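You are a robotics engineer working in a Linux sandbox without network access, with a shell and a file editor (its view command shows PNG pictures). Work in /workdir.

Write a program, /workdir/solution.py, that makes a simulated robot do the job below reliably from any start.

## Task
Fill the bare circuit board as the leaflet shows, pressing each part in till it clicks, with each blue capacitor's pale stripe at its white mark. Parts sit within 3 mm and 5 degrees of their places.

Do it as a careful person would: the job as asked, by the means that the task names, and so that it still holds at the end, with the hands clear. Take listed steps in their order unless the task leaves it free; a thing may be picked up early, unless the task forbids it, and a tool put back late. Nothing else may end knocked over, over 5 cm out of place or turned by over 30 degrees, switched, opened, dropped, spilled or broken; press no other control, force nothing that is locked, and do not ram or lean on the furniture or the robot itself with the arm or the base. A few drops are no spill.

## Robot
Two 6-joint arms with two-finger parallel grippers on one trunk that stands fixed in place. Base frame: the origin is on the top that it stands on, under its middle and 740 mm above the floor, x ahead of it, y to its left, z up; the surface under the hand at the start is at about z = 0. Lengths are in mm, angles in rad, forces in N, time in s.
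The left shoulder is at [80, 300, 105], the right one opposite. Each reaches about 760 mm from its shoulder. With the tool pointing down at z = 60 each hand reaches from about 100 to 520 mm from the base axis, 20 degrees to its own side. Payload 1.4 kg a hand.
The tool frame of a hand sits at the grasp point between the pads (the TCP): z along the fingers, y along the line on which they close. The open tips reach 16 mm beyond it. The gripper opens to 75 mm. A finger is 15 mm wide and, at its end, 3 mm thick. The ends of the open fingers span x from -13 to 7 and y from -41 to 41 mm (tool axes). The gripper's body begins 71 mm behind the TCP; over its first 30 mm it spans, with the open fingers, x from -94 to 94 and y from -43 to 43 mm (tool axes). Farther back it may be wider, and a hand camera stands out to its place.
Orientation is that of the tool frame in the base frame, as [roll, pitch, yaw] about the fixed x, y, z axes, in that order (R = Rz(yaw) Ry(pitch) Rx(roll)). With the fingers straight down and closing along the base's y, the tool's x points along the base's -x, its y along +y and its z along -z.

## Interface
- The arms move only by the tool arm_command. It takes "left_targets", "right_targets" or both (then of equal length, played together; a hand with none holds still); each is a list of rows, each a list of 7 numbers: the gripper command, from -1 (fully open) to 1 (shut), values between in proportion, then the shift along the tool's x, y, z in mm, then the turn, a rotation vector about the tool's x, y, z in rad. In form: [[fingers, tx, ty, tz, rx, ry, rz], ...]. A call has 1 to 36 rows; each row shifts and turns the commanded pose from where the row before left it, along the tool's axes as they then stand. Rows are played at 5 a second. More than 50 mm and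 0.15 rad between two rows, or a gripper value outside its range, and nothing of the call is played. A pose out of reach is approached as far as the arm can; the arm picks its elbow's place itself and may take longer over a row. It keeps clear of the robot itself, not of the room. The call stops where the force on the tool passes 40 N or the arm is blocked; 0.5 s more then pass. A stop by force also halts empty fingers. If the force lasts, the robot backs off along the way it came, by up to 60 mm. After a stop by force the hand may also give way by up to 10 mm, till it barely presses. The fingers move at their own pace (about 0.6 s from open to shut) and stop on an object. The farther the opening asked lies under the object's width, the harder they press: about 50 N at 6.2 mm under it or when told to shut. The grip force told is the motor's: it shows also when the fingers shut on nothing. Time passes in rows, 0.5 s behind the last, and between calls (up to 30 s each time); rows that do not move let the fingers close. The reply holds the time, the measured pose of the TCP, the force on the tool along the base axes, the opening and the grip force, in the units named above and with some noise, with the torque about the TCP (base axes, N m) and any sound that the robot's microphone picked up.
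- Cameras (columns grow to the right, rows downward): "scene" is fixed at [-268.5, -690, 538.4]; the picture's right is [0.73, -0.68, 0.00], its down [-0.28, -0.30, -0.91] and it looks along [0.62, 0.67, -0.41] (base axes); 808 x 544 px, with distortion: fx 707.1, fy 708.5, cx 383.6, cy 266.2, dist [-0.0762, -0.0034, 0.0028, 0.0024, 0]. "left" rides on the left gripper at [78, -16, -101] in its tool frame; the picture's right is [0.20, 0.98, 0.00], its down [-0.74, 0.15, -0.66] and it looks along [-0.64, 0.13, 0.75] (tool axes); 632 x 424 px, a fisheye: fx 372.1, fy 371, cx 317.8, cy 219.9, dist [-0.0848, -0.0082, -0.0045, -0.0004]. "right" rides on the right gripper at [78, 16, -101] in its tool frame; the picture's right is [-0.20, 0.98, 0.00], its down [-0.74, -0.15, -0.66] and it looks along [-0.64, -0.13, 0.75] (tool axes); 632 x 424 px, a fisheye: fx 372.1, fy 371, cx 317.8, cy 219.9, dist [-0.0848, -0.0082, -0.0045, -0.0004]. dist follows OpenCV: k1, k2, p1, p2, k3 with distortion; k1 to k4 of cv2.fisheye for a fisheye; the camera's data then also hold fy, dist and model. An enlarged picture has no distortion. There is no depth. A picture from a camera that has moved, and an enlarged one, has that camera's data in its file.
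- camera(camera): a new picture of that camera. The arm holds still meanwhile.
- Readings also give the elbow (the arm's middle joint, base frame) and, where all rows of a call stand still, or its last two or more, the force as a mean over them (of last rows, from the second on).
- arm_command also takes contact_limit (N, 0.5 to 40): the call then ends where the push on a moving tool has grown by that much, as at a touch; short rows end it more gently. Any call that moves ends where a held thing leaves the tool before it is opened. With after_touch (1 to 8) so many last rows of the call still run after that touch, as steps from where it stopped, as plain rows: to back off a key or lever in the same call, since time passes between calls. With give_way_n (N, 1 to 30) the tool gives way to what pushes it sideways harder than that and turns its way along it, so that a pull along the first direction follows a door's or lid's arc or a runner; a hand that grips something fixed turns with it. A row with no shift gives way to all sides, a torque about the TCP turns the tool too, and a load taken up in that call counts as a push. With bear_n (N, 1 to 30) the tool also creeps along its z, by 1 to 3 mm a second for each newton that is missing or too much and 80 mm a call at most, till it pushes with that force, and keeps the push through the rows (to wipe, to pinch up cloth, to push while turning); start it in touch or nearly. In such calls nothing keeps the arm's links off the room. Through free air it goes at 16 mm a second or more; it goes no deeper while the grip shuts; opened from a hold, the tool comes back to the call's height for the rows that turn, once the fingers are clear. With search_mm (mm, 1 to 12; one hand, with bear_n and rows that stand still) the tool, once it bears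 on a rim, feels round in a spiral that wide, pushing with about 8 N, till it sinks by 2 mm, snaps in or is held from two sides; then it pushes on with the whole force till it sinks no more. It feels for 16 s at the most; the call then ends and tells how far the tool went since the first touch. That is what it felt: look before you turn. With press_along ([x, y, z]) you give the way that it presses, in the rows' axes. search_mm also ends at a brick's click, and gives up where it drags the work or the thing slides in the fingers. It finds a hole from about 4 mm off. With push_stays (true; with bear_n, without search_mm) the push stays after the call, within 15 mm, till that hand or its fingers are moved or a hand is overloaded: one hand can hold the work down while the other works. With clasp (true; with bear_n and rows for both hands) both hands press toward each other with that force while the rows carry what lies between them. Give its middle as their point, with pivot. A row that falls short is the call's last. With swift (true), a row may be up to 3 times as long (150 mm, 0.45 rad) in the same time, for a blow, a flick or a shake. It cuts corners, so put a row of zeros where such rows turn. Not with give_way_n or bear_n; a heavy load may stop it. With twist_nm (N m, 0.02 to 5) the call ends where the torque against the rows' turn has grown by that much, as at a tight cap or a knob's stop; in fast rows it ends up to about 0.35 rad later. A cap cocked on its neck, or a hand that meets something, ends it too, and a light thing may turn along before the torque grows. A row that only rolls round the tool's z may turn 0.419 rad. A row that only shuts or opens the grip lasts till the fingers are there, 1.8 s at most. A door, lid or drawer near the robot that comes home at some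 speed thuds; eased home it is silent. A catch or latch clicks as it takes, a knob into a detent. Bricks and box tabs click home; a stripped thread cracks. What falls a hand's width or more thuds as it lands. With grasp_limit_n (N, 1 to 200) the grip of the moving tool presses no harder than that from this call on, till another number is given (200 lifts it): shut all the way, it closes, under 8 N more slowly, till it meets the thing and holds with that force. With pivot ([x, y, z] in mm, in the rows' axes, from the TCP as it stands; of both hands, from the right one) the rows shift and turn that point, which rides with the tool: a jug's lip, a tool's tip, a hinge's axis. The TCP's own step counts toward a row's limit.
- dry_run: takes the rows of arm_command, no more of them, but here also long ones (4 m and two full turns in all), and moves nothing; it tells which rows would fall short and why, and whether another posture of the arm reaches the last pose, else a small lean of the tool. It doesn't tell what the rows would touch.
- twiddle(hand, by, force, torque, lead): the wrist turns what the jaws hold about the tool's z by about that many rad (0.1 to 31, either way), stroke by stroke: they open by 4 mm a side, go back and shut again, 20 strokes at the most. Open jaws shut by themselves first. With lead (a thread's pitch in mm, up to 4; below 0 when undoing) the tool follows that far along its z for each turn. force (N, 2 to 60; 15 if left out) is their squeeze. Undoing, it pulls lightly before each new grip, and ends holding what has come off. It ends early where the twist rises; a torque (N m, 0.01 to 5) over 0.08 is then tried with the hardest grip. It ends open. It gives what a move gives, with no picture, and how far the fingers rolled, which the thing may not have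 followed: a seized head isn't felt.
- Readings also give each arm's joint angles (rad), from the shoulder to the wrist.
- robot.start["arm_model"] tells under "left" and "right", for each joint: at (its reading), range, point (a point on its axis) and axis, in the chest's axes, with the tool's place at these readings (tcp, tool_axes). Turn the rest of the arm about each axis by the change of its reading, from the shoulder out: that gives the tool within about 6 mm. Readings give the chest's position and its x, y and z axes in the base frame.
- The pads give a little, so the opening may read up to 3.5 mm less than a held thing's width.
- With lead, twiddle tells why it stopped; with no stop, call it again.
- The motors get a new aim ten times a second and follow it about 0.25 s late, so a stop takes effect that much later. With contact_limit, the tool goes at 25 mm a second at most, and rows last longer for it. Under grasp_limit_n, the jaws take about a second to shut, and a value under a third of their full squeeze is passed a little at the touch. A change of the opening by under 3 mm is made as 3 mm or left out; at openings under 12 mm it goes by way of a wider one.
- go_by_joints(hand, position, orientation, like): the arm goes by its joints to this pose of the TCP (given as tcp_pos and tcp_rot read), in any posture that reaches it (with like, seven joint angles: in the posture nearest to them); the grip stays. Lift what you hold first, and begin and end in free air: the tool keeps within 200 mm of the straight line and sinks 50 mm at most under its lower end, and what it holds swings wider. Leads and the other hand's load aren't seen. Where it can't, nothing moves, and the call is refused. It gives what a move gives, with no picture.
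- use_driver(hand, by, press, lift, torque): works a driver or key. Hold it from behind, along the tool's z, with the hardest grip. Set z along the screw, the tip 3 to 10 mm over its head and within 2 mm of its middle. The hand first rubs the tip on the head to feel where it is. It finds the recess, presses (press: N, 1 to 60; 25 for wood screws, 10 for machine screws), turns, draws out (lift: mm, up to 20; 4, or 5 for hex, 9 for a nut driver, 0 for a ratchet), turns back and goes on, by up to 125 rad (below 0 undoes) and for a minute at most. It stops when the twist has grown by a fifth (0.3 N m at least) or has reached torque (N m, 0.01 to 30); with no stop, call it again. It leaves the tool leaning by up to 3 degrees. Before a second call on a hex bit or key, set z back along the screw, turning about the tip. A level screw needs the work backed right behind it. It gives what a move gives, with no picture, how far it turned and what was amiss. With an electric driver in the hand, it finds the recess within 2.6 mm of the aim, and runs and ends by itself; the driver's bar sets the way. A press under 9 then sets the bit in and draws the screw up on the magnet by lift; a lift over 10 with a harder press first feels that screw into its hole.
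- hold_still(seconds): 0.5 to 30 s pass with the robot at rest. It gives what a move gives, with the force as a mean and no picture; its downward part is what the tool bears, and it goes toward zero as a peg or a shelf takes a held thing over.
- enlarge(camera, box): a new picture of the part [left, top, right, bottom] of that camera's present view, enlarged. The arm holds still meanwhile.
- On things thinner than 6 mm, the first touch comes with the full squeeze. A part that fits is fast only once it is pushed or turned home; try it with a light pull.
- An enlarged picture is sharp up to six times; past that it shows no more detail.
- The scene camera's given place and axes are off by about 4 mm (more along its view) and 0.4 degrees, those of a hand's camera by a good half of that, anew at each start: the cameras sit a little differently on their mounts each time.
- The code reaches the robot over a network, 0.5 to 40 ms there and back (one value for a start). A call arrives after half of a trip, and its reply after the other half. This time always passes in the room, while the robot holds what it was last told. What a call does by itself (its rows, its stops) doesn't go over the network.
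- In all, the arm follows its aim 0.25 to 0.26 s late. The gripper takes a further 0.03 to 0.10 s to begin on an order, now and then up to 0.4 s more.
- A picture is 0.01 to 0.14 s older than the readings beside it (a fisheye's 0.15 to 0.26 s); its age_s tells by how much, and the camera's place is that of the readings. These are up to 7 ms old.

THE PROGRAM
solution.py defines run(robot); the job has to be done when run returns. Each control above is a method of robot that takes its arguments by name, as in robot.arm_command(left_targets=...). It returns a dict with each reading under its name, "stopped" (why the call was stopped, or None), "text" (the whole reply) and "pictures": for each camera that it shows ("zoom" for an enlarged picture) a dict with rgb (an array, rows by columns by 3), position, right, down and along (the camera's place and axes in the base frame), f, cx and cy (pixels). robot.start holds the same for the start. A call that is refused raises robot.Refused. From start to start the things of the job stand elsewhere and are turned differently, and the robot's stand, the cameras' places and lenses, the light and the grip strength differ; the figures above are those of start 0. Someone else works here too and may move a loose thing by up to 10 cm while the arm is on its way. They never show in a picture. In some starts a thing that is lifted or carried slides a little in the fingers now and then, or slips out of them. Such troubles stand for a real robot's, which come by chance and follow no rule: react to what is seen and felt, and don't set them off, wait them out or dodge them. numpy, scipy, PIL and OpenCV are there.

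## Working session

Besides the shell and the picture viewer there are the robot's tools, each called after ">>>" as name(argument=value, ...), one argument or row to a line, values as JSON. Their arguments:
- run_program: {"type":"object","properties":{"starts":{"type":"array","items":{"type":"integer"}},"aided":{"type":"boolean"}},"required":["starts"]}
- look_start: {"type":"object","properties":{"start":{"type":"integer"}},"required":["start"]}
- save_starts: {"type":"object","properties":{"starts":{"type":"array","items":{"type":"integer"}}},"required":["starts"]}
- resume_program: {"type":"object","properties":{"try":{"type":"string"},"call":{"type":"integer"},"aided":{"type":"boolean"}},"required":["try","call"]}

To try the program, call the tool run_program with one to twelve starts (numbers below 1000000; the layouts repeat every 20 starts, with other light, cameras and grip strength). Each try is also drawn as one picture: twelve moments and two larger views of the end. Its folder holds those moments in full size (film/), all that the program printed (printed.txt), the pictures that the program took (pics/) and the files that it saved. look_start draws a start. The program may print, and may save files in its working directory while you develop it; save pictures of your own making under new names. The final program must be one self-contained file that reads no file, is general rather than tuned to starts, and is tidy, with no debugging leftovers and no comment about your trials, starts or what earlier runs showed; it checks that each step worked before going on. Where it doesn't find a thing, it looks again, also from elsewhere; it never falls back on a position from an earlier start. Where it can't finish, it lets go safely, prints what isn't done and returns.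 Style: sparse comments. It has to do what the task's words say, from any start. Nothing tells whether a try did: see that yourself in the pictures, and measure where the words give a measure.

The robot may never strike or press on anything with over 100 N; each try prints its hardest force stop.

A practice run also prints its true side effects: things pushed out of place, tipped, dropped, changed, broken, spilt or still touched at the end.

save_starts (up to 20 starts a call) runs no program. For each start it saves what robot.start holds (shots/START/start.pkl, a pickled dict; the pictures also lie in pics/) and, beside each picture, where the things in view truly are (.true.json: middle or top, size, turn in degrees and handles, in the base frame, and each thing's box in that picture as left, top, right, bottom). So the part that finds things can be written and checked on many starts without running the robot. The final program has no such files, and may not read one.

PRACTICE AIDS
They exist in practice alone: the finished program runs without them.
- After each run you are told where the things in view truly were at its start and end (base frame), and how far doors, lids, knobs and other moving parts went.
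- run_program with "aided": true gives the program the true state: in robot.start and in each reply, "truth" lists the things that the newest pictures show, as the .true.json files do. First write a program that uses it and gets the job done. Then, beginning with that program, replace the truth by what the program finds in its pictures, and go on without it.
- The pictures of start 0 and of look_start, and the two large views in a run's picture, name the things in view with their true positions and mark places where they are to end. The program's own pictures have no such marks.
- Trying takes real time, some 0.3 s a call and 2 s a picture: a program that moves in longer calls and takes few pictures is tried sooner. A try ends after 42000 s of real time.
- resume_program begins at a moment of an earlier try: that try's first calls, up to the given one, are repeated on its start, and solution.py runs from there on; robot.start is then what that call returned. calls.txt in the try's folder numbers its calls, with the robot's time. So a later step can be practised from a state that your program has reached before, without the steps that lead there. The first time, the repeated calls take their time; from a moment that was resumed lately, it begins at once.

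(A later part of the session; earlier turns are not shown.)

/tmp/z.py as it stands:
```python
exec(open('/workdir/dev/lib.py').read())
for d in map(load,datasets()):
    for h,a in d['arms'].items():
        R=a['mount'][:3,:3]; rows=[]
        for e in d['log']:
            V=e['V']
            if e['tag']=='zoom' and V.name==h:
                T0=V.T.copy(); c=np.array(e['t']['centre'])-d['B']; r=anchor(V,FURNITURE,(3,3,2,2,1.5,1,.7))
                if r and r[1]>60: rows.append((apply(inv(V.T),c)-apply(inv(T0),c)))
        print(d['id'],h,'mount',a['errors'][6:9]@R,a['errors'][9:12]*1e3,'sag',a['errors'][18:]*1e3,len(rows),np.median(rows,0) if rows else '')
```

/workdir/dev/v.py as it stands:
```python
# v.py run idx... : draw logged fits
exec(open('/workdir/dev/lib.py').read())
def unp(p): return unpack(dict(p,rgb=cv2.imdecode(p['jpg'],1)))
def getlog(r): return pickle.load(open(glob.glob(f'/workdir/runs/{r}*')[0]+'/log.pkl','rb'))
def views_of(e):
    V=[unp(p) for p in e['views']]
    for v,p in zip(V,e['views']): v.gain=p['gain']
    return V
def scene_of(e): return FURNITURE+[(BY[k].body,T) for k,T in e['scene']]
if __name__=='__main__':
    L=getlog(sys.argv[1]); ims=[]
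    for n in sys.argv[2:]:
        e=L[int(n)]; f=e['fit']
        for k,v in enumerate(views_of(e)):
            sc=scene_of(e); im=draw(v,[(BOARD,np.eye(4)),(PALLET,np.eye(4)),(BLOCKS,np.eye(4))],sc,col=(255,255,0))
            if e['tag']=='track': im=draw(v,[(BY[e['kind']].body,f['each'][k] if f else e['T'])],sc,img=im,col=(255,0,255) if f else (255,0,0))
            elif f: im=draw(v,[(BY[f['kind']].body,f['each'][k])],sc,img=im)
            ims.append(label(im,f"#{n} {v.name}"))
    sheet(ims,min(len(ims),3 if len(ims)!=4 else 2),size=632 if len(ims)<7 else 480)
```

```bash
cd /workdir; timeout 500 python dev/balk3.py 2>&1 | cut -c1-230 | head -40; sed -n '/^5[2-9][0-9] /p;/^6[0-9][0-9] /p' runs/030_start100/trace.txt | cut -c1-220 | head -70
```

```text
start46 218 r 5 press follow | TOLD meas wrist-rails:6 wrist-fing:23 wrist-cam:32 | cmd wrist-rails:5 wrist-fing:22 | TRUE wrist-rails:9 wrist-fing:22 wrist-cam:35
start46 224 r 1 press follow | TOLD meas wrist-rails:6 wrist-fing:22 wrist-cam:32 | cmd wrist-rails:6 wrist-fing:22 | TRUE wrist-rails:9 wrist-fing:22 wrist-cam:36
start46 230 r 1 press follow | TOLD meas wrist-rails:2 wrist-fing:19 wrist-cam:31 | cmd wrist-rails:2 wrist-fing:19 | TRUE wrist-rails:5 wrist-fing:19 wrist-cam:34
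start46 236 r 1 press follow | TOLD meas wrist-rails:5 wrist-fing:22 wrist-cam:33 | cmd wrist-rails:5 wrist-fing:21 | TRUE wrist-rails:8 wrist-fing:21 wrist-cam:36
start46 242 r 1 press follow | TOLD meas wrist-rails:4 wrist-fing:21 wrist-cam:32 | cmd wrist-rails:4 wrist-fing:20 | TRUE wrist-rails:7 wrist-fing:20 wrist-cam:36
start46 248 r 1 press follow | TOLD meas wrist-rails:7 wrist-fing:23 wrist-cam:35 | cmd wrist-rails:6 wrist-fing:23 | TRUE wrist-rails:10 wrist-fing:23 wrist-cam:38
start46 254 r 1 press follow | TOLD meas wrist-rails:4 wrist-fing:20 wrist-cam:33 | cmd wrist-rails:3 wrist-fing:20 | TRUE wrist-rails:7 wrist-fing:20 wrist-cam:37
start46 260 r 1 press follow | TOLD meas wrist-rails:4 wrist-fing:20 wrist-cam:34 | cmd wrist-rails:3 wrist-fing:20 | TRUE wrist-rails:7 wrist-fing:20 wrist-cam:37
start47 787 l 4 press follow | TOLD meas wrist-rails:6 wrist-fing:17 wrist-cam:28 | cmd wrist-rails:6 wrist-fing:17 | TRUE wrist-rails:7 wrist-fing:16 wrist-cam:39
start29 416 r 8 follow set_opening | TOLD meas fing-fore:8 fing-wrist:14 rails-fore:83 | cmd fing-fore:9 fing-wrist:15 | TRUE fing-fore:23 fing-wrist:29 rails-fore:93
start29 452 r 10 follow follow | TOLD meas fing-fore:15 fing-wrist:25 rails-fore:27 | cmd fing-fore:14 fing-wrist:23 | TRUE fing-fore:31 rails-fore:38 fing-wrist:39
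start29 477 r 9 follow set_opening | TOLD meas fing-fore:18 fing-wrist:29 rails-fore:54 | cmd fing-fore:18 fing-wrist:30 | TRUE fing-fore:35 fing-wrist:47 rails-fore:67
start29 689 r 13 follow follow | TOLD meas fing-wrist:12 fing-fore:15 cam-fore:85 | cmd fing-wrist:12 fing-fore:15 | TRUE fing-fore:23 fing-wrist:27 cam-fore:93
start29 715 r 6 follow set_opening | TOLD meas fing-wrist:26 fing-fore:29 rails-fore:106 | cmd fing-wrist:27 fing-fore:29 | TRUE fing-fore:41 fing-wrist:42 rails-fore:116
start46 839 l 5 press follow | TOLD meas fore-wrist:30 upper-wrist:32 upper-cam:44 | cmd fore-wrist:30 upper-wrist:32 | TRUE fore-wrist:37 upper-wrist:37 upper-cam:49
start100 303 l 14 follow follow | TOLD meas fing-wrist:6 fing-fore:12 cam-fore:77 | cmd fing-wrist:7 fing-fore:12 | TRUE fing-fore:21 fing-wrist:27 cam-fore:94
start100 599 l 18 follow follow | TOLD meas fing-wrist:4 fing-fore:8 rails-wrist:85 | cmd fing-wrist:4 fing-fore:8 | TRUE fing-fore:22 fing-wrist:24 rails-wrist:101
start100 1566 l 1 follow press | TOLD meas wrist-fore:15 rails-wrist:38 fing-wrist:45 | cmd wrist-fore:13 wrist-upper:39 | TRUE wrist-fore:27 wrist-upper:39 rails-wrist:54
start100 1567 l 1 follow press | TOLD meas wrist-fore:15 rails-wrist:38 fing-wrist:45 | cmd wrist-fore:13 wrist-upper:39 | TRUE wrist-fore:27 wrist-upper:39 rails-wrist:54
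start100 1584 l 8 follow press | TOLD meas rails-wrist:273 cam-wrist:289 wrist-wrist:290 | cmd rails-wrist:276 cam-wrist:290 | TRUE rails-wrist:279 fing-wrist:297 wrist-wrist:298
start100 1585 l 1 follow press | TOLD meas rails-fore:38 wrist-fore:44 fing-wrist:51 | cmd rails-fore:29 wrist-fore:41 | TRUE wrist-upper:47 rails-fore:48 wrist-fore:57
start100 1586 l 1 follow press | TOLD meas rails-fore:38 wrist-fore:44 fing-wrist:51 | cmd rails-fore:29 wrist-fore:41 | TRUE wrist-upper:47 rails-fore:48 wrist-fore:57
start100 1587 r 2 press follow | TOLD meas fore-rails:29 fore-wrist:41 fore-fing:43 | cmd fore-rails:29 fore-wrist:41 | TRUE upper-wrist:41 fore-rails:42 fore-wrist:52
520 plan resistor 0.7 r 0.9 0s
520  insert t=1077
523    sight #76 right [ 0.6 -0.4  1.2 -0.  -0.   0.1] [ 0.6 -0.4  1.1]
525    sight #77 left [-0.6 -0.8 -0.3  0.1  0.  -0.1] [-0.5 -0.8 -0.2]
528    fit #78 e0.57 c0.35 [ 0.1 -0.3  0.5  0.4  0.1 -1.8] [ 0.1 -0.3  0.5  0.4  0.1 -1.8]
528   peck [-0.9 -0.4  7.6] [-0.7 -0.4  7.7] [ 0.7  0.3 -1.6]  2 
531    fit #79 e0.54 c0.15 [-0.  -0.  -0.  -0.1  0.6  0.2] [ 0.  -0.  -0.  -0.1  0.6  0.2]
531   peck [0.  1.5 5.8] [-0.   1.5  5.8] [-0.   0.5  0.4]  2 
534    fit #80 e0.54 c0.15 [ 0.1  0.9 -0.8 -1.2  0.9  0.3] [-0.6 -1.6  1.2 -1.5  0.8  0.1]
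534   peck [-0.2  1.6  4.9] [-0.2  1.6  5.1] [ 1.9 -0.2 -0.6]  2 
537    fit #81 e0.43 c0.09 [-0.8 -0.6  0.5 -1.5  5.2  0.9] [-1.2 -3.   2.4 -1.7  5.1  0.7]
537   peck [2.1 0.3 6.4] [2.1 0.3 6.5] [ 0.7  0.9 -0.2]  2 
537 SETBACK the resistor has shifted in the fingers
537  recover t=1108
538    width left 21.7 21.9
539    width right 0.0 8.9
541    fit #82 e0.54 c0.03 [ 0.5  0.8 -0.9  2.2 -4.4  2.2]
541 plan resistor 0.7 r 0.9 0s
541  insert t=1114
545    sight #83 right [-0. -0.  0.  0.  0.  0.] [-0. -0.  0.]
547    sight #84 left [-0.  0.  0.  0.  0.  0.] [-0.  0.  0.]
550    fit #85 e0.50 c0.17 [ 0.1 -0.1  0.1  0.5 -0.6 -2.2] [-0.  -1.4  1.3  0.5 -0.7 -2.3]
550   peck [-0.2  1.5  9.9] [ 0.1  1.5 10. ] [ 0.9 -0.9 -1.9]  2 
553    fit #86 e0.44 c0.12 [ 0.   0.  -0.1 -0.6 -0.3  0.4] [-1.9 -2.1 -1.  -0.6 -0.1  0.1]
553   peck [5.5 0.6 6.2] [5.6 0.6 6.5] [ 2.6 -5.  -1. ]  2 
556    fit #87 e0.39 c0.28 [-0.2 -0.6  0.4 -0.  -0.8  0.4] [-1.7 -3.9  1.1 -0.2 -0.8  0.1]
556   peck [-0.2  0.4  5.3] [-0.2  0.4  5.3] [ 0.2 -0.7  0.4] IN 2 
557    press [  0.  -27.2 -16.2 -15.7   8.   -0.7] [-1.4  0.   5.2] [-51.6  48.1  40.9]
558    press [ -0.  -50.2 -30.7 -30.5  15.2  -1.3] [0.6 0.8 9.8] [-52.2  47.3  39.3]
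560    press [ -0.  -71.9 -46.8 -42.7  23.   -1.7] [ 0.1  1.5 15.3] [-52.9  46.5  37.1]
561    ! right None ['heard: snap']
561    press [ -0.1 -90.1 -62.3 -51.1  29.9  -4.3] [ 1.8  2.6 20.5] [-54.1  44.8  33. ]
562    press [ 1.5 -6.7 -7.7 -3.8 -1.7 -2. ] [2.8 2.5 3.7] [-51.9  47.9  37.1]
563    width right 14.9 15.1
564 plan resistor 0 lr 3.8 3s
564  pick t=1160
567    fit #88 e0.64 c0.37 [ 0.2  0.   0.3 -0.2  1.7 -0.4]
570    settle 1.5->0.7 in 2
574    settle 1.0->0.9 in 3
575    width left 0.0 12.7
577    fit #89 e0.64 c-0.30 [-0.1 -0.6 -0.3  0.5  0.7 -0.4]
577 plan resistor 0.7 lr 1.3 0s
577  hand_over t=1187
581    fit #90 e0.61 c-0.01 [ 0.1  0.4  0.4 -1.  -1.3  0.1] [-0.2 -0.7  0.2 -0.8 -1.3  0.1]
587    settle 2.2->1.1 in 5
590    settle 1.5->0.5 in 2
591    width right 0.0 9.2
592    width left 21.7 21.9
594    fit #91 e0.60 c0.23 [-0.9  2.6 -0.8 -2.2 -0.   0.6]
595 plan resistor 0.7 r 0.0 0s
595  insert t=1216
598    sight #92 right [-0. -0.  0.  0.  0.  0.] [-0. -0.  0.]
599    ! left None ['left hand out of reach, approached as far as the arm can: row 18 (row 18: the arm would meet the other arm; short by 19.0 mm and 0.105 rad)']
599 SETBACK the left arm could not reach
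601    reset left False [ 1.  -0.2  1.3 -1.9  5.5 -3.1]
602    sight #93 left [-0. -0.  0.  0.  0.  0.] [-0. -0.  0.]
605    fit #94 e0.64 c0.09 [-0.3 -0.4  0.8  0.7 -0.4 -1.3] [ 0.1 -2.3  2.3  0.9 -0.6 -1.6]
605   peck [-0.8  1.7  9.1] [-0.7  1.7  9.2] [ 1.2 -0.6 -1. ]  2 
608    fit #95 e0.61 c0.18 [ 0.1 -0.2  0.1  0.   0.1 -0.3] [ 0.3 -1.6  2.1  0.2 -0.1 -0.4]
608   peck [-0.9  0.2  9. ] [-0.9  0.2  9. ] [ 0.1  0.3 -0.2]  2 
611    fit #96 e0.62 c0.24 [ 0.1  0.4 -0.6 -0.3 -1.6  0.1] [ 0.2 -2.   1.8 -0.2 -1.8 -0.1]
611   peck [ 1.7 -0.5  8.9] [ 1.7 -0.5  8.8] [-0.5 -1.5 -0.1]  2 
614    fit #97 e0.60 c0.04 [-0.3 -0.7  0.9  0.4  2.1 -0.1] [ 0.6 -2.3  2.4  0.6  1.9 -0.3]
614   peck [-0.2 -0.6  9.4] [-0.2 -0.6  9.5] [ 0.7  1.3 -0.2]  2 
617    fit #98 e0.52 c0.12 [-0.8 -0.5  0.9 -1.1  9.6  2.4] [-1.6 -3.1  4.2 -1.4  9.4  2.2]
617   peck [1.8 1.8 6.1] [1.8 1.8 6.4] [2.5 4.8 0.6]  2 
617 SETBACK the resistor has shifted in the fingers
617  recover t=1257
618    width left 21.7 21.9
619    width right 0.0 9.2
```

```bash
cd /workdir; sed -n '/^15[5-9][0-9] /p;/^16[0-9][0-9] /p' runs/030_start100/trace.txt | cut -c1-220 | head -70; ls runs/030_start100; sed -n '1562,1600p' runs/030_start100/calls.txt | cut -c1-200
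```

```text
1550    press [   3.7 -105.   -70.    -8.5  -74.9    8.5] [ 2.3  0.6 24.4] [ -5.5 -62.3  30.2]
1551    press [   3.7 -117.3  -80.4   -8.1  -86.1    9.3] [ 1.   0.9 27.8] [ -6.5 -62.9  26.8]
1552    press [   3.6 -135.3  -99.2    3.4  -95.5   10.3] [ 2.  -0.1 31.6] [ -6.5 -62.4  25.6]
1553    press [  0.  -19.4 -12.7   6.2 -17.5   2.1] [-0.1 -0.1  5. ] [ -1.6 -62.5  35. ]
1555    sight #324 left [0. 0. 0. 0. 0. 0.] [0. 0. 0.]
1557    fit #325 e0.51 c0.25 [-0.  -0.8  0.9  0.3  0.4  0.4] [ 1.5  0.4 -0.4  0.4  0.2  0.6]
1557   peck [3.1 0.9 1.4] [3.2 0.9 1.5] [-0.2 -1.6  0.3]  2 
1560    fit #326 e0.55 c0.19 [ 0.2  0.1 -1.1  3.6  0.8  0.3] [ 0.8  1.2 -1.7  3.7  0.8  0.5]
1560   peck [-4.4 -0.2  4.1] [-4.5 -0.2  2.6] [ 3.3  2.1 -0.2]  2 
1563    fit #327 e0.57 c0.21 [-0.2  0.3  0.1 -3.1 -0.6 -0.4] [ 1.8  0.6 -1.8 -3.  -0.7 -0.3]
1563   peck [-0.2 -0.8  2. ] [-0.4 -0.7  3.1] [-2.3  0.2 -0.5] IN 2 
1564    press [  0.  -27.5  -8.9  -0.  -17.    1.1] [ 1.3 -0.4  7.1] [ -5.3 -63.8  36.2]
1565    press [ -0.  -46.5 -23.8   2.5 -32.1   2.3] [ 0.6  0.8 10.5] [ -5.6 -63.6  34.9]
1566    ! left None ['left hand out of reach, approached as far as the arm can: row 1 (row 1: the arm would meet the other arm; short by 28.0 mm and 0.07 rad)']
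1566 SETBACK the left arm could not reach
1567    ! left None ['left hand out of reach, approached as far as the arm can: row 1 (row 1: the arm would meet the other arm; short by 25.0 mm and 0.0 rad)']
1567 SETBACK the left arm could not reach
1569    reset left False [ 9.   1.5 -1.3  2.  -9.  -3.6]
1570    press [  0.5 -66.7 -41.2   7.5 -47.5   3.3] [ 1.3  0.8 17.1] [ -5.6 -63.2  34.4]
1571    press [  2.5 -81.8 -59.4  13.2 -61.7   4.3] [ 0.9 -1.3 19.4] [ -6.2 -62.5  33.4]
1572    press [   2.5 -101.3  -69.2   18.9  -75.2    5.4] [ 1.1 -0.2 23.3] [ -7.7 -63.2  31.3]
1573    press [   2.4 -113.3  -81.    27.2  -86.6    8.2] [ 2.7  1.  28.8] [ -8.2 -63.7  28.2]
1574    press [   2.3 -130.9  -93.7   41.4  -98.8    8.5] [ 0.3 -1.6 31.9] [ -8.7 -64.1  26.1]
1575    press [  0.  -16.7 -16.9  14.1 -15.9   0.1] [1.3 1.2 4.4] [ -4.7 -64.5  35.6]
1577    sight #328 left [-0.  0. -0.  0.  0.  0.] [-0.  0. -0.]
1579    fit #329 e0.58 c0.15 [-0.   0.2  0.   1.2 -0.1  0.1] [-0.  -0.2  0.5  1.1 -0.2  0.1]
1579   peck [-0.2  0.   1.6] [-0.3  0.   2.2] [-1.2 -0.2 -0.2] IN 2 
1580    width right 19.2 19.7
1581    width right 0.0 13.2
1582    press [  0.  -24.2 -15.8   4.  -21.9   1.4] [-0.5  0.2  5.1] [ -1.3 -63.   35. ]
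1583    press [  0.  -45.6 -28.2   4.5 -42.4   4.7] [ 1.7  0.4 12.5] [ -1.3 -63.1  34. ]
1584    ! left None ['left hand out of reach, approached as far as the arm can: row 8 (row 8: the arm would meet the other arm; short by 19.0 mm and 0.0 rad)']
1584 SETBACK the left arm could not reach
1585    ! left None ['left hand out of reach, approached as far as the arm can: row 1 (row 1: the arm would meet the other arm; short by 26.0 mm and 0.0 rad)']
1585 SETBACK the left arm could not reach
1586    ! left None ['left hand out of reach, approached as far as the arm can: row 1 (row 1: the arm would meet the other arm; short by 23.0 mm and 0.0 rad)']
1586 SETBACK the left arm could not reach
1586 SETBACK the left arm has no free way
1587    ! right None ['right hand out of reach, approached as far as the arm can: row 2 (row 2: the arm would meet the other arm; short by 3.0 mm and 0.0 rad)']
1587 SETBACK the right arm could not reach
calls.txt
ck.pkl
film
film.png
log.pkl
moves.pkl
pics
printed.txt
solution.py
trace.txt
1562 2974.8 s enlarge
1563 2975.2 s enlarge
1564 2977.8 s arm_command
1565 2979.6 s arm_command
1566 2980.4 s arm_command
1567 2981.9 s arm_command
1568 2988.1 s arm_command
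1569 2988.8 s go_by_joints
1570 2990.5 s arm_command
1571 2992.3 s arm_command
1572 2994.0 s arm_command
1573 2995.7 s arm_command
1574 2997.4 s arm_command
1575 2999.6 s arm_command
1576 3008.1 s arm_command
1577 3008.1 s camera
1578 3008.4 s enlarge
1579 3008.7 s enlarge
1580 3011.4 s arm_command
1581 3013.2 s arm_command
1582 3014.9 s arm_command
1583 3016.6 s arm_command
1584 3018.8 s arm_command
1585 3020.0 s arm_command
1586 3022.0 s arm_command
1587 3023.0 s arm_command
```

```bash
cd /workdir; tail -n 32 runs/030_start100/trace.txt | cut -c1-200; grep -n "meet" -A3 runs/029_start29/trace.txt | cut -c1-200 | head -30
```

```text
1560   peck [-4.4 -0.2  4.1] [-4.5 -0.2  2.6] [ 3.3  2.1 -0.2]  2 
1563    fit #327 e0.57 c0.21 [-0.2  0.3  0.1 -3.1 -0.6 -0.4] [ 1.8  0.6 -1.8 -3.  -0.7 -0.3]
1563   peck [-0.2 -0.8  2. ] [-0.4 -0.7  3.1] [-2.3  0.2 -0.5] IN 2 
1564    press [  0.  -27.5  -8.9  -0.  -17.    1.1] [ 1.3 -0.4  7.1] [ -5.3 -63.8  36.2]
1565    press [ -0.  -46.5 -23.8   2.5 -32.1   2.3] [ 0.6  0.8 10.5] [ -5.6 -63.6  34.9]
1566    ! left None ['left hand out of reach, approached as far as the arm can: row 1 (row 1: the arm would meet the other arm; short by 28.0 mm and 0.07 rad)']
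1566 SETBACK the left arm could not reach
1567    ! left None ['left hand out of reach, approached as far as the arm can: row 1 (row 1: the arm would meet the other arm; short by 25.0 mm and 0.0 rad)']
1567 SETBACK the left arm could not reach
1569    reset left False [ 9.   1.5 -1.3  2.  -9.  -3.6]
1570    press [  0.5 -66.7 -41.2   7.5 -47.5   3.3] [ 1.3  0.8 17.1] [ -5.6 -63.2  34.4]
1571    press [  2.5 -81.8 -59.4  13.2 -61.7   4.3] [ 0.9 -1.3 19.4] [ -6.2 -62.5  33.4]
1572    press [   2.5 -101.3  -69.2   18.9  -75.2    5.4] [ 1.1 -0.2 23.3] [ -7.7 -63.2  31.3]
1573    press [   2.4 -113.3  -81.    27.2  -86.6    8.2] [ 2.7  1.  28.8] [ -8.2 -63.7  28.2]
1574    press [   2.3 -130.9  -93.7   41.4  -98.8    8.5] [ 0.3 -1.6 31.9] [ -8.7 -64.1  26.1]
1575    press [  0.  -16.7 -16.9  14.1 -15.9   0.1] [1.3 1.2 4.4] [ -4.7 -64.5  35.6]
1577    sight #328 left [-0.  0. -0.  0.  0.  0.] [-0.  0. -0.]
1579    fit #329 e0.58 c0.15 [-0.   0.2  0.   1.2 -0.1  0.1] [-0.  -0.2  0.5  1.1 -0.2  0.1]
1579   peck [-0.2  0.   1.6] [-0.3  0.   2.2] [-1.2 -0.2 -0.2] IN 2 
1580    width right 19.2 19.7
1581    width right 0.0 13.2
1582    press [  0.  -24.2 -15.8   4.  -21.9   1.4] [-0.5  0.2  5.1] [ -1.3 -63.   35. ]
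1583    press [  0.  -45.6 -28.2   4.5 -42.4   4.7] [ 1.7  0.4 12.5] [ -1.3 -63.1  34. ]
1584    ! left None ['left hand out of reach, approached as far as the arm can: row 8 (row 8: the arm would meet the other arm; short by 19.0 mm and 0.0 rad)']
1584 SETBACK the left arm could not reach
1585    ! left None ['left hand out of reach, approached as far as the arm can: row 1 (row 1: the arm would meet the other arm; short by 26.0 mm and 0.0 rad)']
1585 SETBACK the left arm could not reach
1586    ! left None ['left hand out of reach, approached as far as the arm can: row 1 (row 1: the arm would meet the other arm; short by 23.0 mm and 0.0 rad)']
1586 SETBACK the left arm could not reach
1586 SETBACK the left arm has no free way
1587    ! right None ['right hand out of reach, approached as far as the arm can: row 2 (row 2: the arm would meet the other arm; short by 3.0 mm and 0.0 rad)']
1587 SETBACK the right arm could not reach
168:416    ! right None ['right hand out of reach, approached as far as the arm can: row 8 (row 8: the arm would meet the other arm; short by 24.0 mm and 0.105 rad)']
169-416 SETBACK the right arm could not reach
170-418    reset right False [ 3.6  8.3 -7.4  4.1 -4.7  2.5]
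171-419 plan film capacitor 0 rl 2.7 2s
--
188:452    ! right None ['right hand out of reach, approached as far as the arm can: row 10 (row 10: the arm would meet the other arm; short by 20.0 mm and 0.087 rad)']
189-452 SETBACK the right arm could not reach
190-454    reset right False [ 3.6 -6.4  4.1 -3.8 -4.5  3.6]
191-455    sight #60 left [-2.4  1.3 -1.4 -0.   0.1  0.1] [-2.3  1.2 -1.3]
--
210:477    ! right None ['right hand out of reach, approached as far as the arm can: row 9 (row 9: the arm would meet the other arm; short by 22.0 mm and 0.087 rad)']
211-477 SETBACK the right arm could not reach
212-479    reset right False [ 6.3 -2.7  1.7 -3.5 -1.3  7.4]
213-480 plan relay 0 lr 4.3 1s
--
349:689    ! right None ['right hand out of reach, approached as far as the arm can: row 13 (row 13: the arm would meet the other arm; short by 4.0 mm and 0.017 rad)']
350-689 SETBACK the right arm could not reach
351-691    reset right False [ 3.3 -1.8 -3.2  1.1  0.7 -3.5]
352-692    sight #103 left [-4.1  1.2 -1.8  0.1  0.1  0.2] [-4.   1.2 -1.7]
--
371:715    ! right None ['right hand out of reach, approached as far as the arm can: row 6 (row 6: the arm would meet the other arm; short by 5.0 mm and 0.017 rad)']
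372-715 SETBACK the right arm could not reach
373-717    reset right False [ 7.1 -0.2  0.1 -0.1 -7.7 -2.5]
374-718 plan choke 0 lr 1.5 0s
```

```bash
cd /workdir; cat dev/balk2.py; sed -n '/^def clearance/,/^def /p' src/a_math.py; cat dev/lib.py | head -40
```

```text
__name__='x'; exec(open('/workdir/dev/v.py').read())
import copy,re
np.set_printoptions(precision=0,suppress=True,linewidth=220)
NAMES=['base','upper','fore','wrist','f1','f2','palm']
def points(a,q,w):
    frames=link_frames(a.true_joints(q,a.errors)); out={}
    for n,T,p in zip(NAMES,frames,LINK_BALLS):
        if len(p): out[n]=(apply(a.stand@T,p),52)
    T=a.stand@frames[-1]; out['fing']=(apply(T,finger_pairs(w)),0); P=a.palm_balls
    out['rails']=(apply(T,P[:30,:3]),P[:30,3]); out['motor']=(apply(T,P[30:32,:3]),P[30:32,3]); out['cam']=(apply(T,P[32:,:3]),P[32:,3])
    return out
def pairs(a,qa,b,qb):
    A,B=points(a,qa[None],20),points(b,qb[None],20); out={}
    for n,(p,r) in A.items():
        for m,(s,t) in B.items(): out[n,m]=(norm(p[0][:,None]-s[0])-np.reshape(r,(-1,1))-np.reshape(t,(1,-1))).min()
    return out
R=[]
for d in sorted(glob.glob('runs/02[6-9]_*')+glob.glob('runs/030_*')):
    r=d.split('/')[-1]
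    if not os.path.exists(d+'/moves.pkl'): continue
    try: job=checkpoint(r,checkpoint(r)[-1] if r!='030_start100' else 520)
    except Exception as e: print(r,e); continue
    M=pickle.load(open(d+'/moves.pkl','rb')); arms={a.name:a for a in job.arms}; told={}
    for n,a in arms.items(): t=told[n]=copy.copy(a); t.errors=0*a.errors; t.base=a.foot
    balks={int(l.split()[0]):l.split()[2] for l in open(d+'/trace.txt') if 'would meet the other' in l}
    cur={}
    for k,(c,n,qs,m,f,who) in enumerate(M):
        o='left' if n=='right' else 'right'; cur[n]=m
        if o in cur and (k==0 or True):
            R.append((r,c,n,who,0,pairs(arms[n],qs[-1],arms[o],cur[o]),pairs(told[n],qs[-1],told[o],cur[o]))) if norm(arms[n].tool_at(qs[-1])[:3,3]-arms[o].tool_at(cur[o])[:3,3])<300 and who!='set_opening' else 0
        nxt=M[k+1][0] if k+1<len(M) else 1e9
        for bc,bn in balks.items():
            if c<bc<nxt+1 and len(cur)==2:
                later=[x for x in M if x[0]>bc and x[1]==bn]
                bo='left' if bn=='right' else 'right'
                if later and later[0][5]=='set_opening': q=later[0][3]; R.append((r,bc,bn,'balk',1,pairs(arms[bn],q,arms[bo],cur[bo]),pairs(told[bn],q,told[bo],cur[bo])))
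pickle.dump(R,open('/tmp/balks.pkl','wb'))
best=lambda P:' '.join(f'{a}-{b}:{g:.0f}' for (a,b),g in sorted(P.items(),key=lambda x:x[1]) if not(a=='fing' and b=='fing'))[:60]
for r,c,n,who,b,T,S in R:
    if b: print(r[4:],c,n[0],'TRUE',best(T),'| TOLD',best(S))
K=['upper','fore','wrist','motor','rails','cam','fing']
for i,nm in ((5,'true'),(6,'told')):
    print(nm,K)
    for a in K: print(a.ljust(6),np.array([min(min(x[i][a,b],x[i][b,a]) for x in R if not x[4]) for b in K]))
def clearance(scene, points, radii=0., most=10.):
    """Least gap between the scene and each set of balls (..., n, 3), up to a limit."""
    shape = points.shape[:-1]
    flat = points.reshape(-1, 3).astype(np.float32)
    radii = np.broadcast_to(np.float32(radii), shape).ravel()
    gap = np.full(len(flat), most, np.float32)
    for body, T in scene:
        corners = apply(T, body.corners)
        near = np.flatnonzero(flat[:, Z] - radii < corners[:, Z].max() + most)
        for axis in (X, Y):
            value, reach = flat[near, axis], radii[near] + most
            near = near[(value > corners[:, axis].min() - reach) & (value < corners[:, axis].max() + reach)]
        if not len(near):
            continue
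        local, reach = apply(inv(T).astype(np.float32), flat[near]), radii[near] + most
        columns = np.ascontiguousarray(local.T)
        low, high = columns.min(1) - reach.max(), columns.max(1) + reach.max()
        for solid in body.solids:
            if (solid.low > high).any() or (solid.high < low).any():
                continue
            middle, half = np.float32(solid.centre)[:, None], np.float32(solid.high - solid.low)[:, None] / 2
            some = np.flatnonzero((np.abs(columns - middle) - half).max(0) < reach)
            if len(some):
                where = near[some]
                gap[where] = np.minimum(gap[where], solid.distance(local[some]) - radii[where])
    return gap.reshape(shape).min(-1)
import glob,pickle,time,sys,os,json
exec(''.join(open(f).read() for f in sorted(glob.glob('/workdir/src/*.py'))))
np.set_printoptions(precision=2,suppress=True,linewidth=170)
def draw(view,items,scene=(),k=1,img=None,col=(255,0,255)):
    im=cv2.resize(view.rgb,None,fx=k,fy=k,interpolation=cv2.INTER_CUBIC) if img is None else img
    for body,T in items:
        p,al,ac,ln,br=shown_edges(view,body,T,list(scene))
        if not len(p): continue
        a=(view.project(p-al*ln[:,None]*.22)+.5)*k-.5; b=(view.project(p+al*ln[:,None]*.22)+.5)*k-.5
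        for u,v in zip(a,b): cv2.line(im,tuple(np.int32(u*16)),tuple(np.int32(v*16)),col,1,cv2.LINE_AA,4)
    return im
def sheet(ims,cols,path='/workdir/a.png',size=None):
    if size: ims=[cv2.resize(i,None,fx=size/max(i.shape[:2]),fy=size/max(i.shape[:2]),interpolation=cv2.INTER_AREA) for i in ims]
    H=max(i.shape[0] for i in ims); W=max(i.shape[1] for i in ims); out=np.zeros((H*-(-len(ims)//cols),W*cols,3),np.uint8)
    for n,i in enumerate(ims): out[n//cols*H:n//cols*H+i.shape[0],n%cols*W:n%cols*W+i.shape[1]]=i
    cv2.imwrite(path,out[...,::-1])
def label(im,s):
    im=np.ascontiguousarray(im); cv2.putText(im,s,(5,22),0,.7,(0,0,0),4); cv2.putText(im,s,(5,22),0,.7,(255,255,0),1); return im
MOUNT0={'left':exp6([78.22,-16.54,-100.32,-.5991,-.4891,1.3027]),'right':exp6([78.15,16.23,-100.26,-.5132,-.6329,1.6892])}
def old_view(d,e):
    B=d['B'].copy(); B[2,3]=0; v=e['v']; h=v['h']
    V=View(dict(rgb=v['rgb'],f=v['f'],fy=v['fy'],cx=v['cx'],cy=v['cy'],model=v['model'],dist=v['d']),inv(B)@v['T'])
    tool=V.T@inv(shift(*d['x'][h][6:9])@MOUNT0[h]@exp6([0,0,0,*d['x'][h][9:12]]))
    tool=inv(V.T)@tool; V.riding=[(FINGERS[s],tool@shift(y=s*v['w']/2)) for s in(1,-1)]+[(palm(MOUNT0[h])[0],tool)]
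    return V
def unpack(p):
    V=View(dict(rgb=p['rgb'],f=p['focus'][0],fy=p['focus'][1],cx=p['middle'][0],cy=p['middle'][1],model='fisheye' if p['bend'] is not None else None,dist=p['bend']),p['T'])
    V.middle=p['middle']+(0 if p['bend'] is not None or 'new' in p else np.array([.6,1.5])*p['focus']/372/1.1); V.sureness=p['sureness']; V.name=p['name']; other='left' if V.name=='right' else 'right'
    V.riding=list(zip([FINGERS[1],FINGERS[-1],RAILS],p['riding'])); V.standing=list(zip(LINKS[:2]+LINKS+[FINGERS[1],FINGERS[-1],PALM[other]],p['standing']))
    return V
PALM={h:palm(MOUNT0[h])[0] for h in SIDE}
NAMES={'cartridge fuse':FUSE,'white header':WHITE,'red header':RED,'film capacitor':FILM,'power relay':RELAY,'cement resistor':RESISTOR,'finned rectifier':RECTIFIER,'ring choke':CHOKE,'electrolytic capacitor':CAPACITOR}
def datasets():
    for f in sorted(glob.glob('/workdir/runs/01[78]_start*/log.pkl')+glob.glob('/workdir/runs/0*_start*/survey.pkl')):
        d=pickle.load(open(f,'rb')); d['id']=f.split('/')[-2].split('start')[1]; yield d
def load(d):
    for e in d['log']: e['V']=unpack(e['v'])
    d['gain']={h:white_balance([e['V'] for e in d['log'] if e['tag']!='zoom' and e['V'].name==h],FURNITURE) for h in SIDE}
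    for e in d['log']: e['V'].gain=d['gain'][e['V'].name]
    d['parts']=[(NAMES[t['name']],t,np.array(t['centre'])-d['B'],[e['V'] for e in d['log'] if e['tag']=='zoom' and e['t']['centre']==t['centre']]) for t in d['truth'] if t['name'] in NAMES]
```

```bash
cd /workdir; grep -B12 "shifted" runs/030_start10[123]/trace.txt | cut -c1-190 | sed 's/runs.030_start//;s/.trace.txt//' | grep -v "fit #" | head -60
```

```text
101-350    width right 19.0 19.0
101-353 plan film capacitor 0.7 l 0.2 0s
101-353  insert t=795
101-356    sight #45 left [-0.9  0.4 -0.2 -0.1 -0.1 -0.1] [-0.8  0.3 -0.2]
101-358    sight #46 right [ 0.1 -0.4 -0.9 -0.1 -0.1 -0.2] [ 0.1 -0.3 -0.7]
101-361   peck [-0.5  1.2  5. ] [-0.8  1.2  5.5] [-1.3  0.3 -1. ]  2 
101-364   peck [1.  1.4 4.8] [0.7 1.5 5.3] [-1.5 -0.1 -1. ]  2 
101-367   peck [ 2.6 -2.   4. ] [ 1.9 -1.9  5.1] [-3.  -0.1 -1.9]  2 
101:367 SETBACK the film capacitor has shifted in the fingers
--
101-556    settle 3.5->0.7 in 2
101-559    settle 3.6->0.8 in 2
101-560    width right 0.0 9.0
101-561    width left 22.0 22.0
101-564 plan resistor 0.7 r 2.8 0s
101-564  insert t=1168
101-567    sight #87 right [ 0.  -0.3  0.3  0.1 -0.1 -0. ] [ 0.  -0.3  0.2]
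101-569    sight #88 left [ 0.  -0.3  0.1  0.2  0.2  0.1] [ 0.  -0.2  0.1]
101-572   peck [-6.   4.9  8.2] [-5.7  4.9  8. ] [0.9 7.2 2.6]  2 
101:572 SETBACK the resistor has shifted in the fingers
--
102-777    press [ 0.  -4.3 -6.9  3.2  1.4  0. ] [-2.3 -0.2 -0.5] [ -4.9 -64.5  33.4]
102-778    width right 19.4 19.4
102-779 plan capacitor 0 lr 2.3 6s
102-779  pick t=1676
102-783    settle 0.4->0.4 in 0
102-787    settle 2.0->0.7 in 3
102-788    width left 0.0 30.8
102-790 plan capacitor 0.7 lr 1.2 1s
102-790  hand_over t=1699
102:794 SETBACK the capacitor has shifted in the fingers
```

```bash
cd /workdir; sed -n '/^53[5-9] /p;/^5[4-9][0-9] /p' runs/030_start101/trace.txt | cut -c1-170 | head -48; cat dev/v.py dev/z.py
```

```text
535    ! left None ['heard: snap']
535    press [  0.2 -74.4 -55.2 -94.3 124.1  -8. ] [ 0.8 -0.2 15.8] [-49.4  27.9  29.2]
536    press [ 0.  -3.4 -4.2 -4.8 17.2 -0.1] [-0.1 -0.4  1.8] [-46.   26.5  33.5]
537    width left 19.0 19.0
538 plan resistor 0 lr 4.3 1s
538  pick t=1124
540    fit #83 e0.65 c0.86 [ 0.3  0.9 -1.3 -1.   0.2 -0.2]
541    settle 0.7->0.7 in 0
546    settle 1.0->1.2 in 4
547    width left 0.0 13.0
549    fit #84 e0.65 c0.55 [ 1.2 -1.1  0.7 -1.3 -0.2 -0.8]
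549 plan resistor 0.7 lr 4.6 1s
549  hand_over t=1141
553    fit #85 e0.62 c0.28 [-0.  -0.3  1.3 -1.8  0.7  0. ] [-0.1  0.1  1.3 -1.4  0.5  0.3]
556    settle 3.5->0.7 in 2
559    settle 3.6->0.8 in 2
560    width right 0.0 9.0
561    width left 22.0 22.0
563    fit #86 e0.47 c-0.22 [ 2.4 -0.3  0.7 -0.4 -0.3 -1.4]
564 plan resistor 0.7 r 2.8 0s
564  insert t=1168
567    sight #87 right [ 0.  -0.3  0.3  0.1 -0.1 -0. ] [ 0.  -0.3  0.2]
569    sight #88 left [ 0.  -0.3  0.1  0.2  0.2  0.1] [ 0.  -0.2  0.1]
572    fit #89 e0.50 c-0.00 [ 0.4  2.2 -1.   0.2  7.4  1.7] [ 0.4  2.2 -1.   0.2  7.4  1.7]
572   peck [-6.   4.9  8.2] [-5.7  4.9  8. ] [0.9 7.2 2.6]  2 
572 SETBACK the resistor has shifted in the fingers
572  recover t=1187
573    width left 22.0 22.0
574    width right 0.0 9.0
576    fit #90 e0.44 c-0.02 [ 0.3  0.5 -0.3 -0.5 -4.4 -0.8]
576 plan resistor 0.7 r 3.5 0s
576  insert t=1192
580    sight #91 right [ 0.1 -0.6  0.2  0.1 -0.1 -0. ] [ 0.  -0.5  0.2]
582    sight #92 left [-0.  -0.2  0.2  0.1  0.   0. ] [-0.  -0.2  0.2]
585    fit #93 e0.46 c0.21 [ 0.6 -0.9 -0.1 -0.7 -2.7 -2.1] [ 0.6 -0.9 -0.1 -0.7 -2.7 -2.1]
585   peck [-2.6  1.7  8.4] [-2.7  1.7  8.4] [-0.2 -2.6 -1.4]  2 
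588    fit #94 e0.54 c0.25 [ 0.4 -0.5  0.1 -0.4  0.1 -0.6] [ 0.4 -0.5  0.1 -0.4  0.1 -0.6]
588   peck [ 1.5 -0.3  5.2] [ 1.4 -0.3  5.3] [-0.1  0.1 -0.7]  2 
591    fit #95 e0.53 c0.27 [ 0.3 -0.2 -0.1  0.6  0.1 -0.3] [ 0.3 -0.2 -0.1  0.6  0.1 -0.3]
591   peck [ 1.6 -0.8  5.6] [ 1.5 -0.8  5.5] [ 0.4 -0.5 -0.5]  2 
594    fit #96 e0.50 c0.14 [-0.6  0.4  0.2  0.7  0.9  0.1] [-0.6  0.4  0.2  0.7  0.9  0.1]
594   peck [-2.4  1.2  5.4] [-2.3  1.3  5.3] [0.8 1.3 0.3]  2 
597    fit #97 e0.56 c0.29 [-0.6  0.6  0.1 -1.5 -2.3 -0.3] [-0.6  0.6  0.  -1.5 -2.3 -0.3]
597   peck [-0.9  1.4  5.5] [-0.9  1.4  5.6] [-1.1 -2.  -0. ]  2 
# v.py run idx... : draw logged fits
exec(open('/workdir/dev/lib.py').read())
def unp(p): return unpack(dict(p,rgb=cv2.imdecode(p['jpg'],1)))
def getlog(r): return pickle.load(open(glob.glob(f'/workdir/runs/{r}*')[0]+'/log.pkl','rb'))
def views_of(e):
    V=[unp(p) for p in e['views']]
    for v,p in zip(V,e['views']): v.gain=p['gain']
    return V
def scene_of(e): return FURNITURE+[(BY[k].body,T) for k,T in e['scene']]
if __name__=='__main__':
    L=getlog(sys.argv[1]); ims=[]
    for n in sys.argv[2:]:
        e=L[int(n)]; f=e['fit']
        for k,v in enumerate(views_of(e)):
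            sc=scene_of(e); im=draw(v,[(BOARD,np.eye(4)),(PALLET,np.eye(4)),(BLOCKS,np.eye(4))],sc,col=(255,255,0))
            if e['tag']=='track': im=draw(v,[(BY[e['kind']].body,f['each'][k] if f else e['T'])],sc,img=im,col=(255,0,255) if f else (255,0,0))
            elif f: im=draw(v,[(BY[f['kind']].body,f['each'][k])],sc,img=im)
            ims.append(label(im,f"#{n} {v.name}"))
    sheet(ims,min(len(ims),3 if len(ims)!=4 else 2),size=632 if len(ims)<7 else 480)
# z.py run idx... : zoom on the feet in logged gauges (raw | drawn)
import sys
args=sys.argv[1:]; sys.argv=['x']
src=open('/workdir/dev/v.py').read().split("if __name__")[0]; exec(src)
L=getlog(args[0]); ims=[]
for n in args[1:]:
    e=L[int(n)]; f=e['fit']; kind=BY[e['kind']]
    for k,v in enumerate(views_of(e)):
        T=f['each'][k] if f else e['T']; c=apply(T,feet(kind).mean(0)*.6)
        p=v.project(c); r=int(v.focus[0]*(max(np.abs(feet(kind)[:,:2]).max(),3)+8)/norm(c-v.eye))
        M=np.array([[180/r,0,180-180/r*p[0]],[0,180/r,180-180/r*p[1]]])
        raw=cv2.warpAffine(v.rgb,M,(360,360),flags=cv2.INTER_CUBIC); im=raw.copy()
        for pin in kind.pins:
            a,b=[(M@np.r_[v.project(apply(T,np.r_[pin,z])),1]).round().astype(int) for z in (0,-PIN)]
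            cv2.circle(im,tuple(map(int,a)),3,(255,0,255),1); cv2.circle(im,tuple(map(int,b)),3,(255,0,0),1)
        ims.append(label(im,f"#{n} {v.name}"))
sheet(ims,4,size=360)
```

```bash
cd /workdir; python dev/v.py 030_start101 86 89 94; echo ok
```

```text
ok
```

View /workdir/a.png

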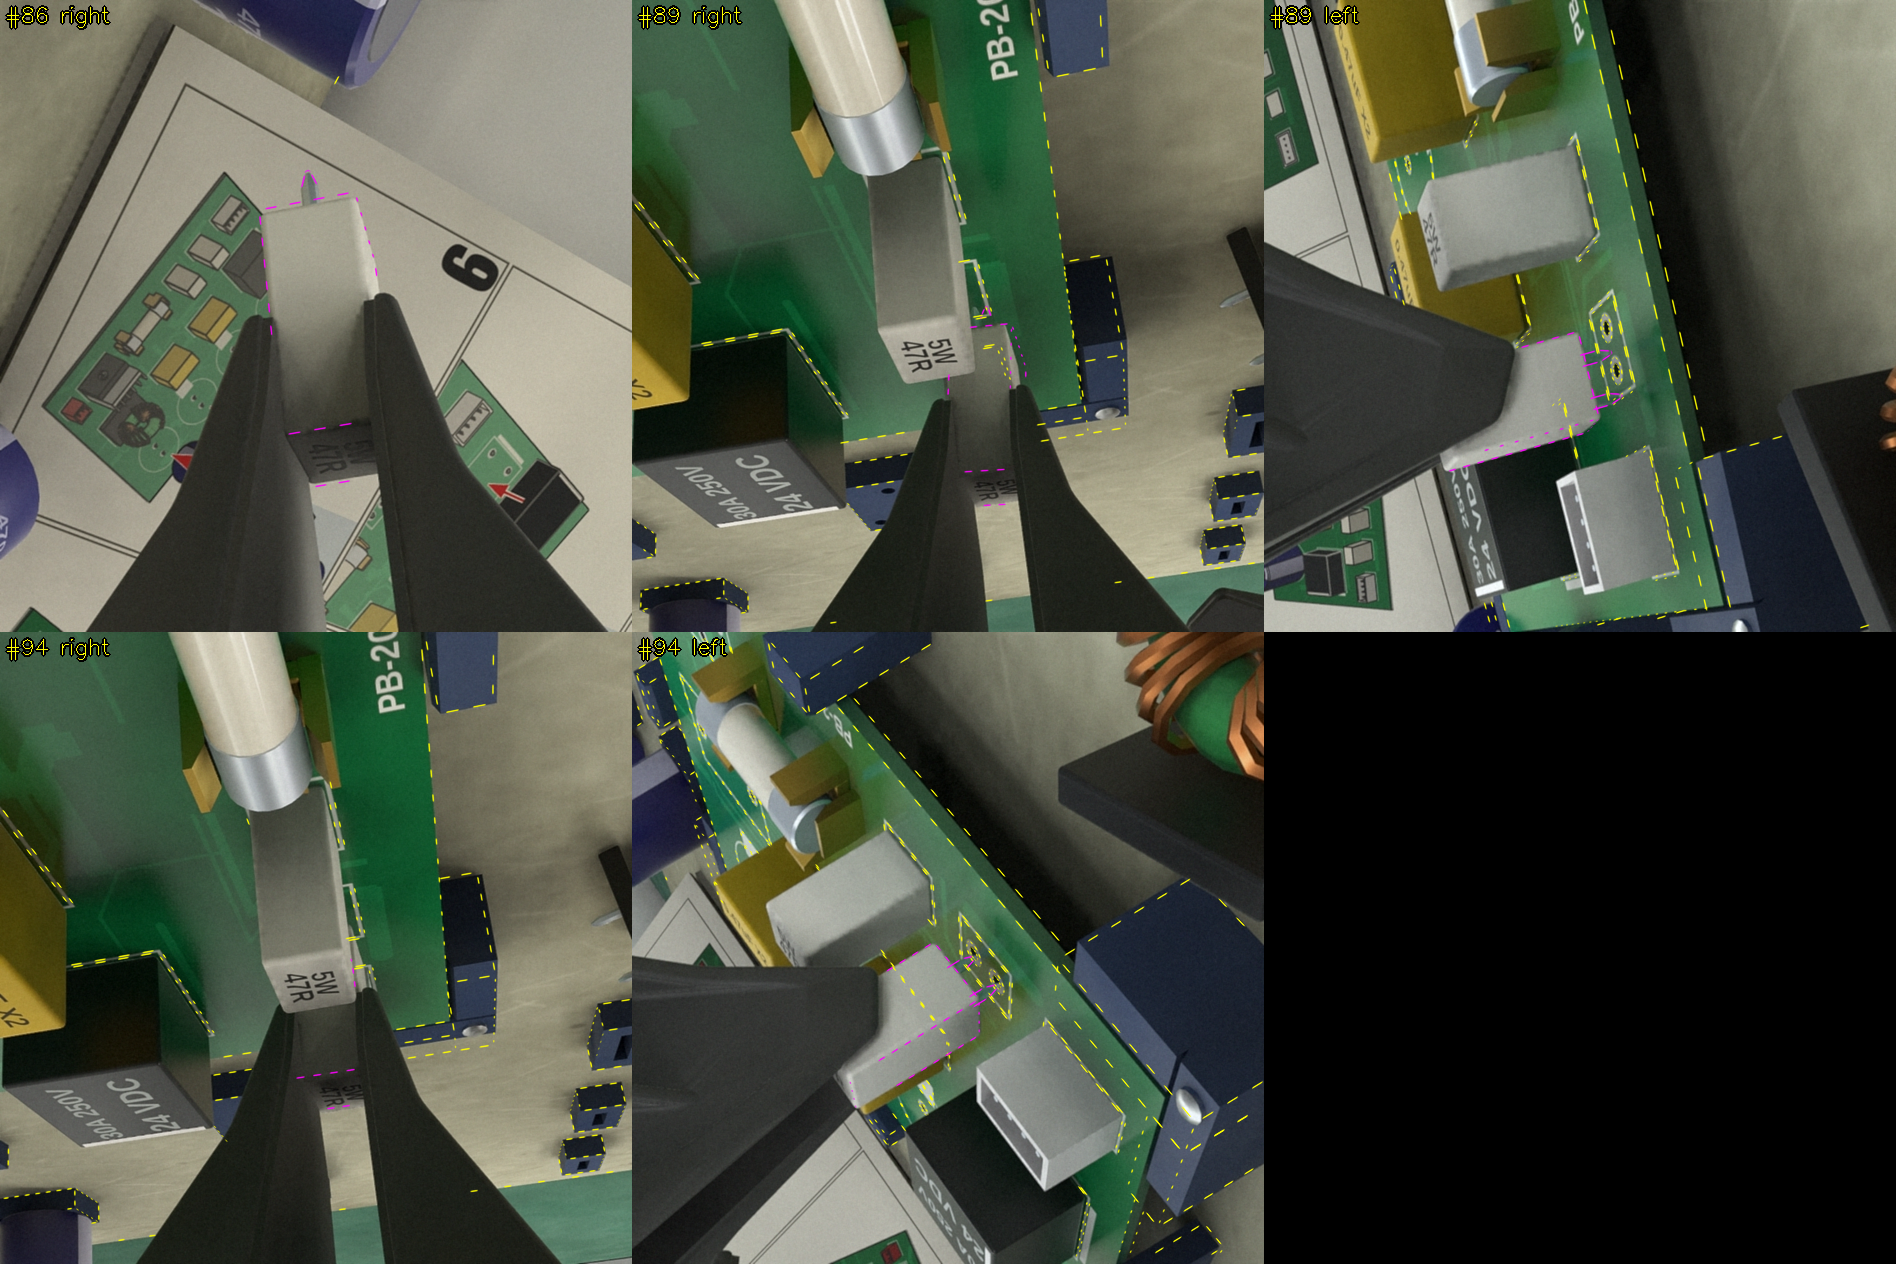

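```bash
cd /workdir; sed -n '/^def follow_up/,/^def /p;/^def refine/,/^def /p' src/d_parts.py; grep -n "^def \|^class " src/d_parts.py src/c_vision.py | cut -c1-150
```

```text
def follow_up(kind, T, clues, scene, spread):
    """The best fit near where a part should be, or turned over or round if that suits the pictures far better."""
    centre, eye, starts = apply(T, kind.middle), clues[0].view.eye, []
    for start in evolve(kind, clues, np.repeat(T[None], 20, 0), [(20, 0, 7, 8, 4, .12), (8, 1, 6, 10, 1, .06)]):
        if len(clues) == 1:
            ray = apply(start, kind.middle) - eye
            start = pose(position=unit(ray) * norm(centre - eye) - ray) @ start
        if len(starts) < 3 and not any(same_pose(kind, start, other, .5, .06) for other in starts):
            starts.append(start)
    fits = [Fit(kind, T, clues, scene, False, reach, (T, spread)) for reach in (0, 3)]
    fits += [Fit(kind, start, clues, scene, False, reach, (T, spread / 9)) for start, reach in zip(starts[:1] + starts, (2, 0, 0, 0))]
    best = max(fits, key=lambda fit: fit.merit - 2 * norm(twist_at(centre, fit.T @ inv(T)) * np.repeat([1, 20], 3)))
    turned = [best.T @ other for other in look_alikes(kind) if not same_pose(kind, other, np.eye(4))]
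    scores = sum(clue.score(kind, own @ inv(best.T) @ np.array(turned), 1) for clue, own in zip(clues, best.each)) if turned else []
    rivals = [Fit(kind, turned[i], clues, scene, False, 2, (turned[i], spread / 9)) for i in np.argsort(scores)[::-1][:2]]
    return max([best, *rivals], key=lambda fit: fit.merit + 25 * (fit is best))


def recognise(kind, clues, scene, point):
src/d_parts.py:25:def likelihood(colours, paint):
src/d_parts.py:34:def paint_odds(view, scene, step):
src/d_parts.py:51:class Clues:
src/d_parts.py:110:def evolve(kind, clues, poses, stages):
src/d_parts.py:130:def polish(kind, T, views, scene, each, prior):
src/d_parts.py:160:def unlikely(kind, T, scene):
src/d_parts.py:168:def resting(kind, T, scene):
src/d_parts.py:175:class Fit:
src/d_parts.py:190:def look_alikes(kind):
src/d_parts.py:201:def symmetries(kind):
src/d_parts.py:208:def same_pose(kind, A, B, within=3., swing=.3):
src/d_parts.py:216:def follow_up(kind, T, clues, scene, spread):
src/d_parts.py:234:def recognise(kind, clues, scene, point):
src/d_parts.py:261:def strangers(views, scene, area):
src/c_vision.py:5:def sample(image, pixels):
src/c_vision.py:11:def blur(image, sigma):
src/c_vision.py:15:class View:
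src/c_vision.py:72:def shown_edges(view, body, T, scene, thin=1):
src/c_vision.py:90:def match_edges(view, points, along, across, lengths, bright, reach):
src/c_vision.py:114:def edge_pull(view, edges, centre, reach):
src/c_vision.py:127:def moved_edges(edges, motion):
src/c_vision.py:132:def best_shift(view, edges):
src/c_vision.py:141:def anchor(view, scene, reaches, least=.3, landmarks=(), search=False):
src/c_vision.py:162:def find_board(view, margin, turns):
src/c_vision.py:187:def locate_board(view, margin):
src/c_vision.py:201:def pixel_grid(view, step):
src/c_vision.py:205:def white_balance(views, scene):
```

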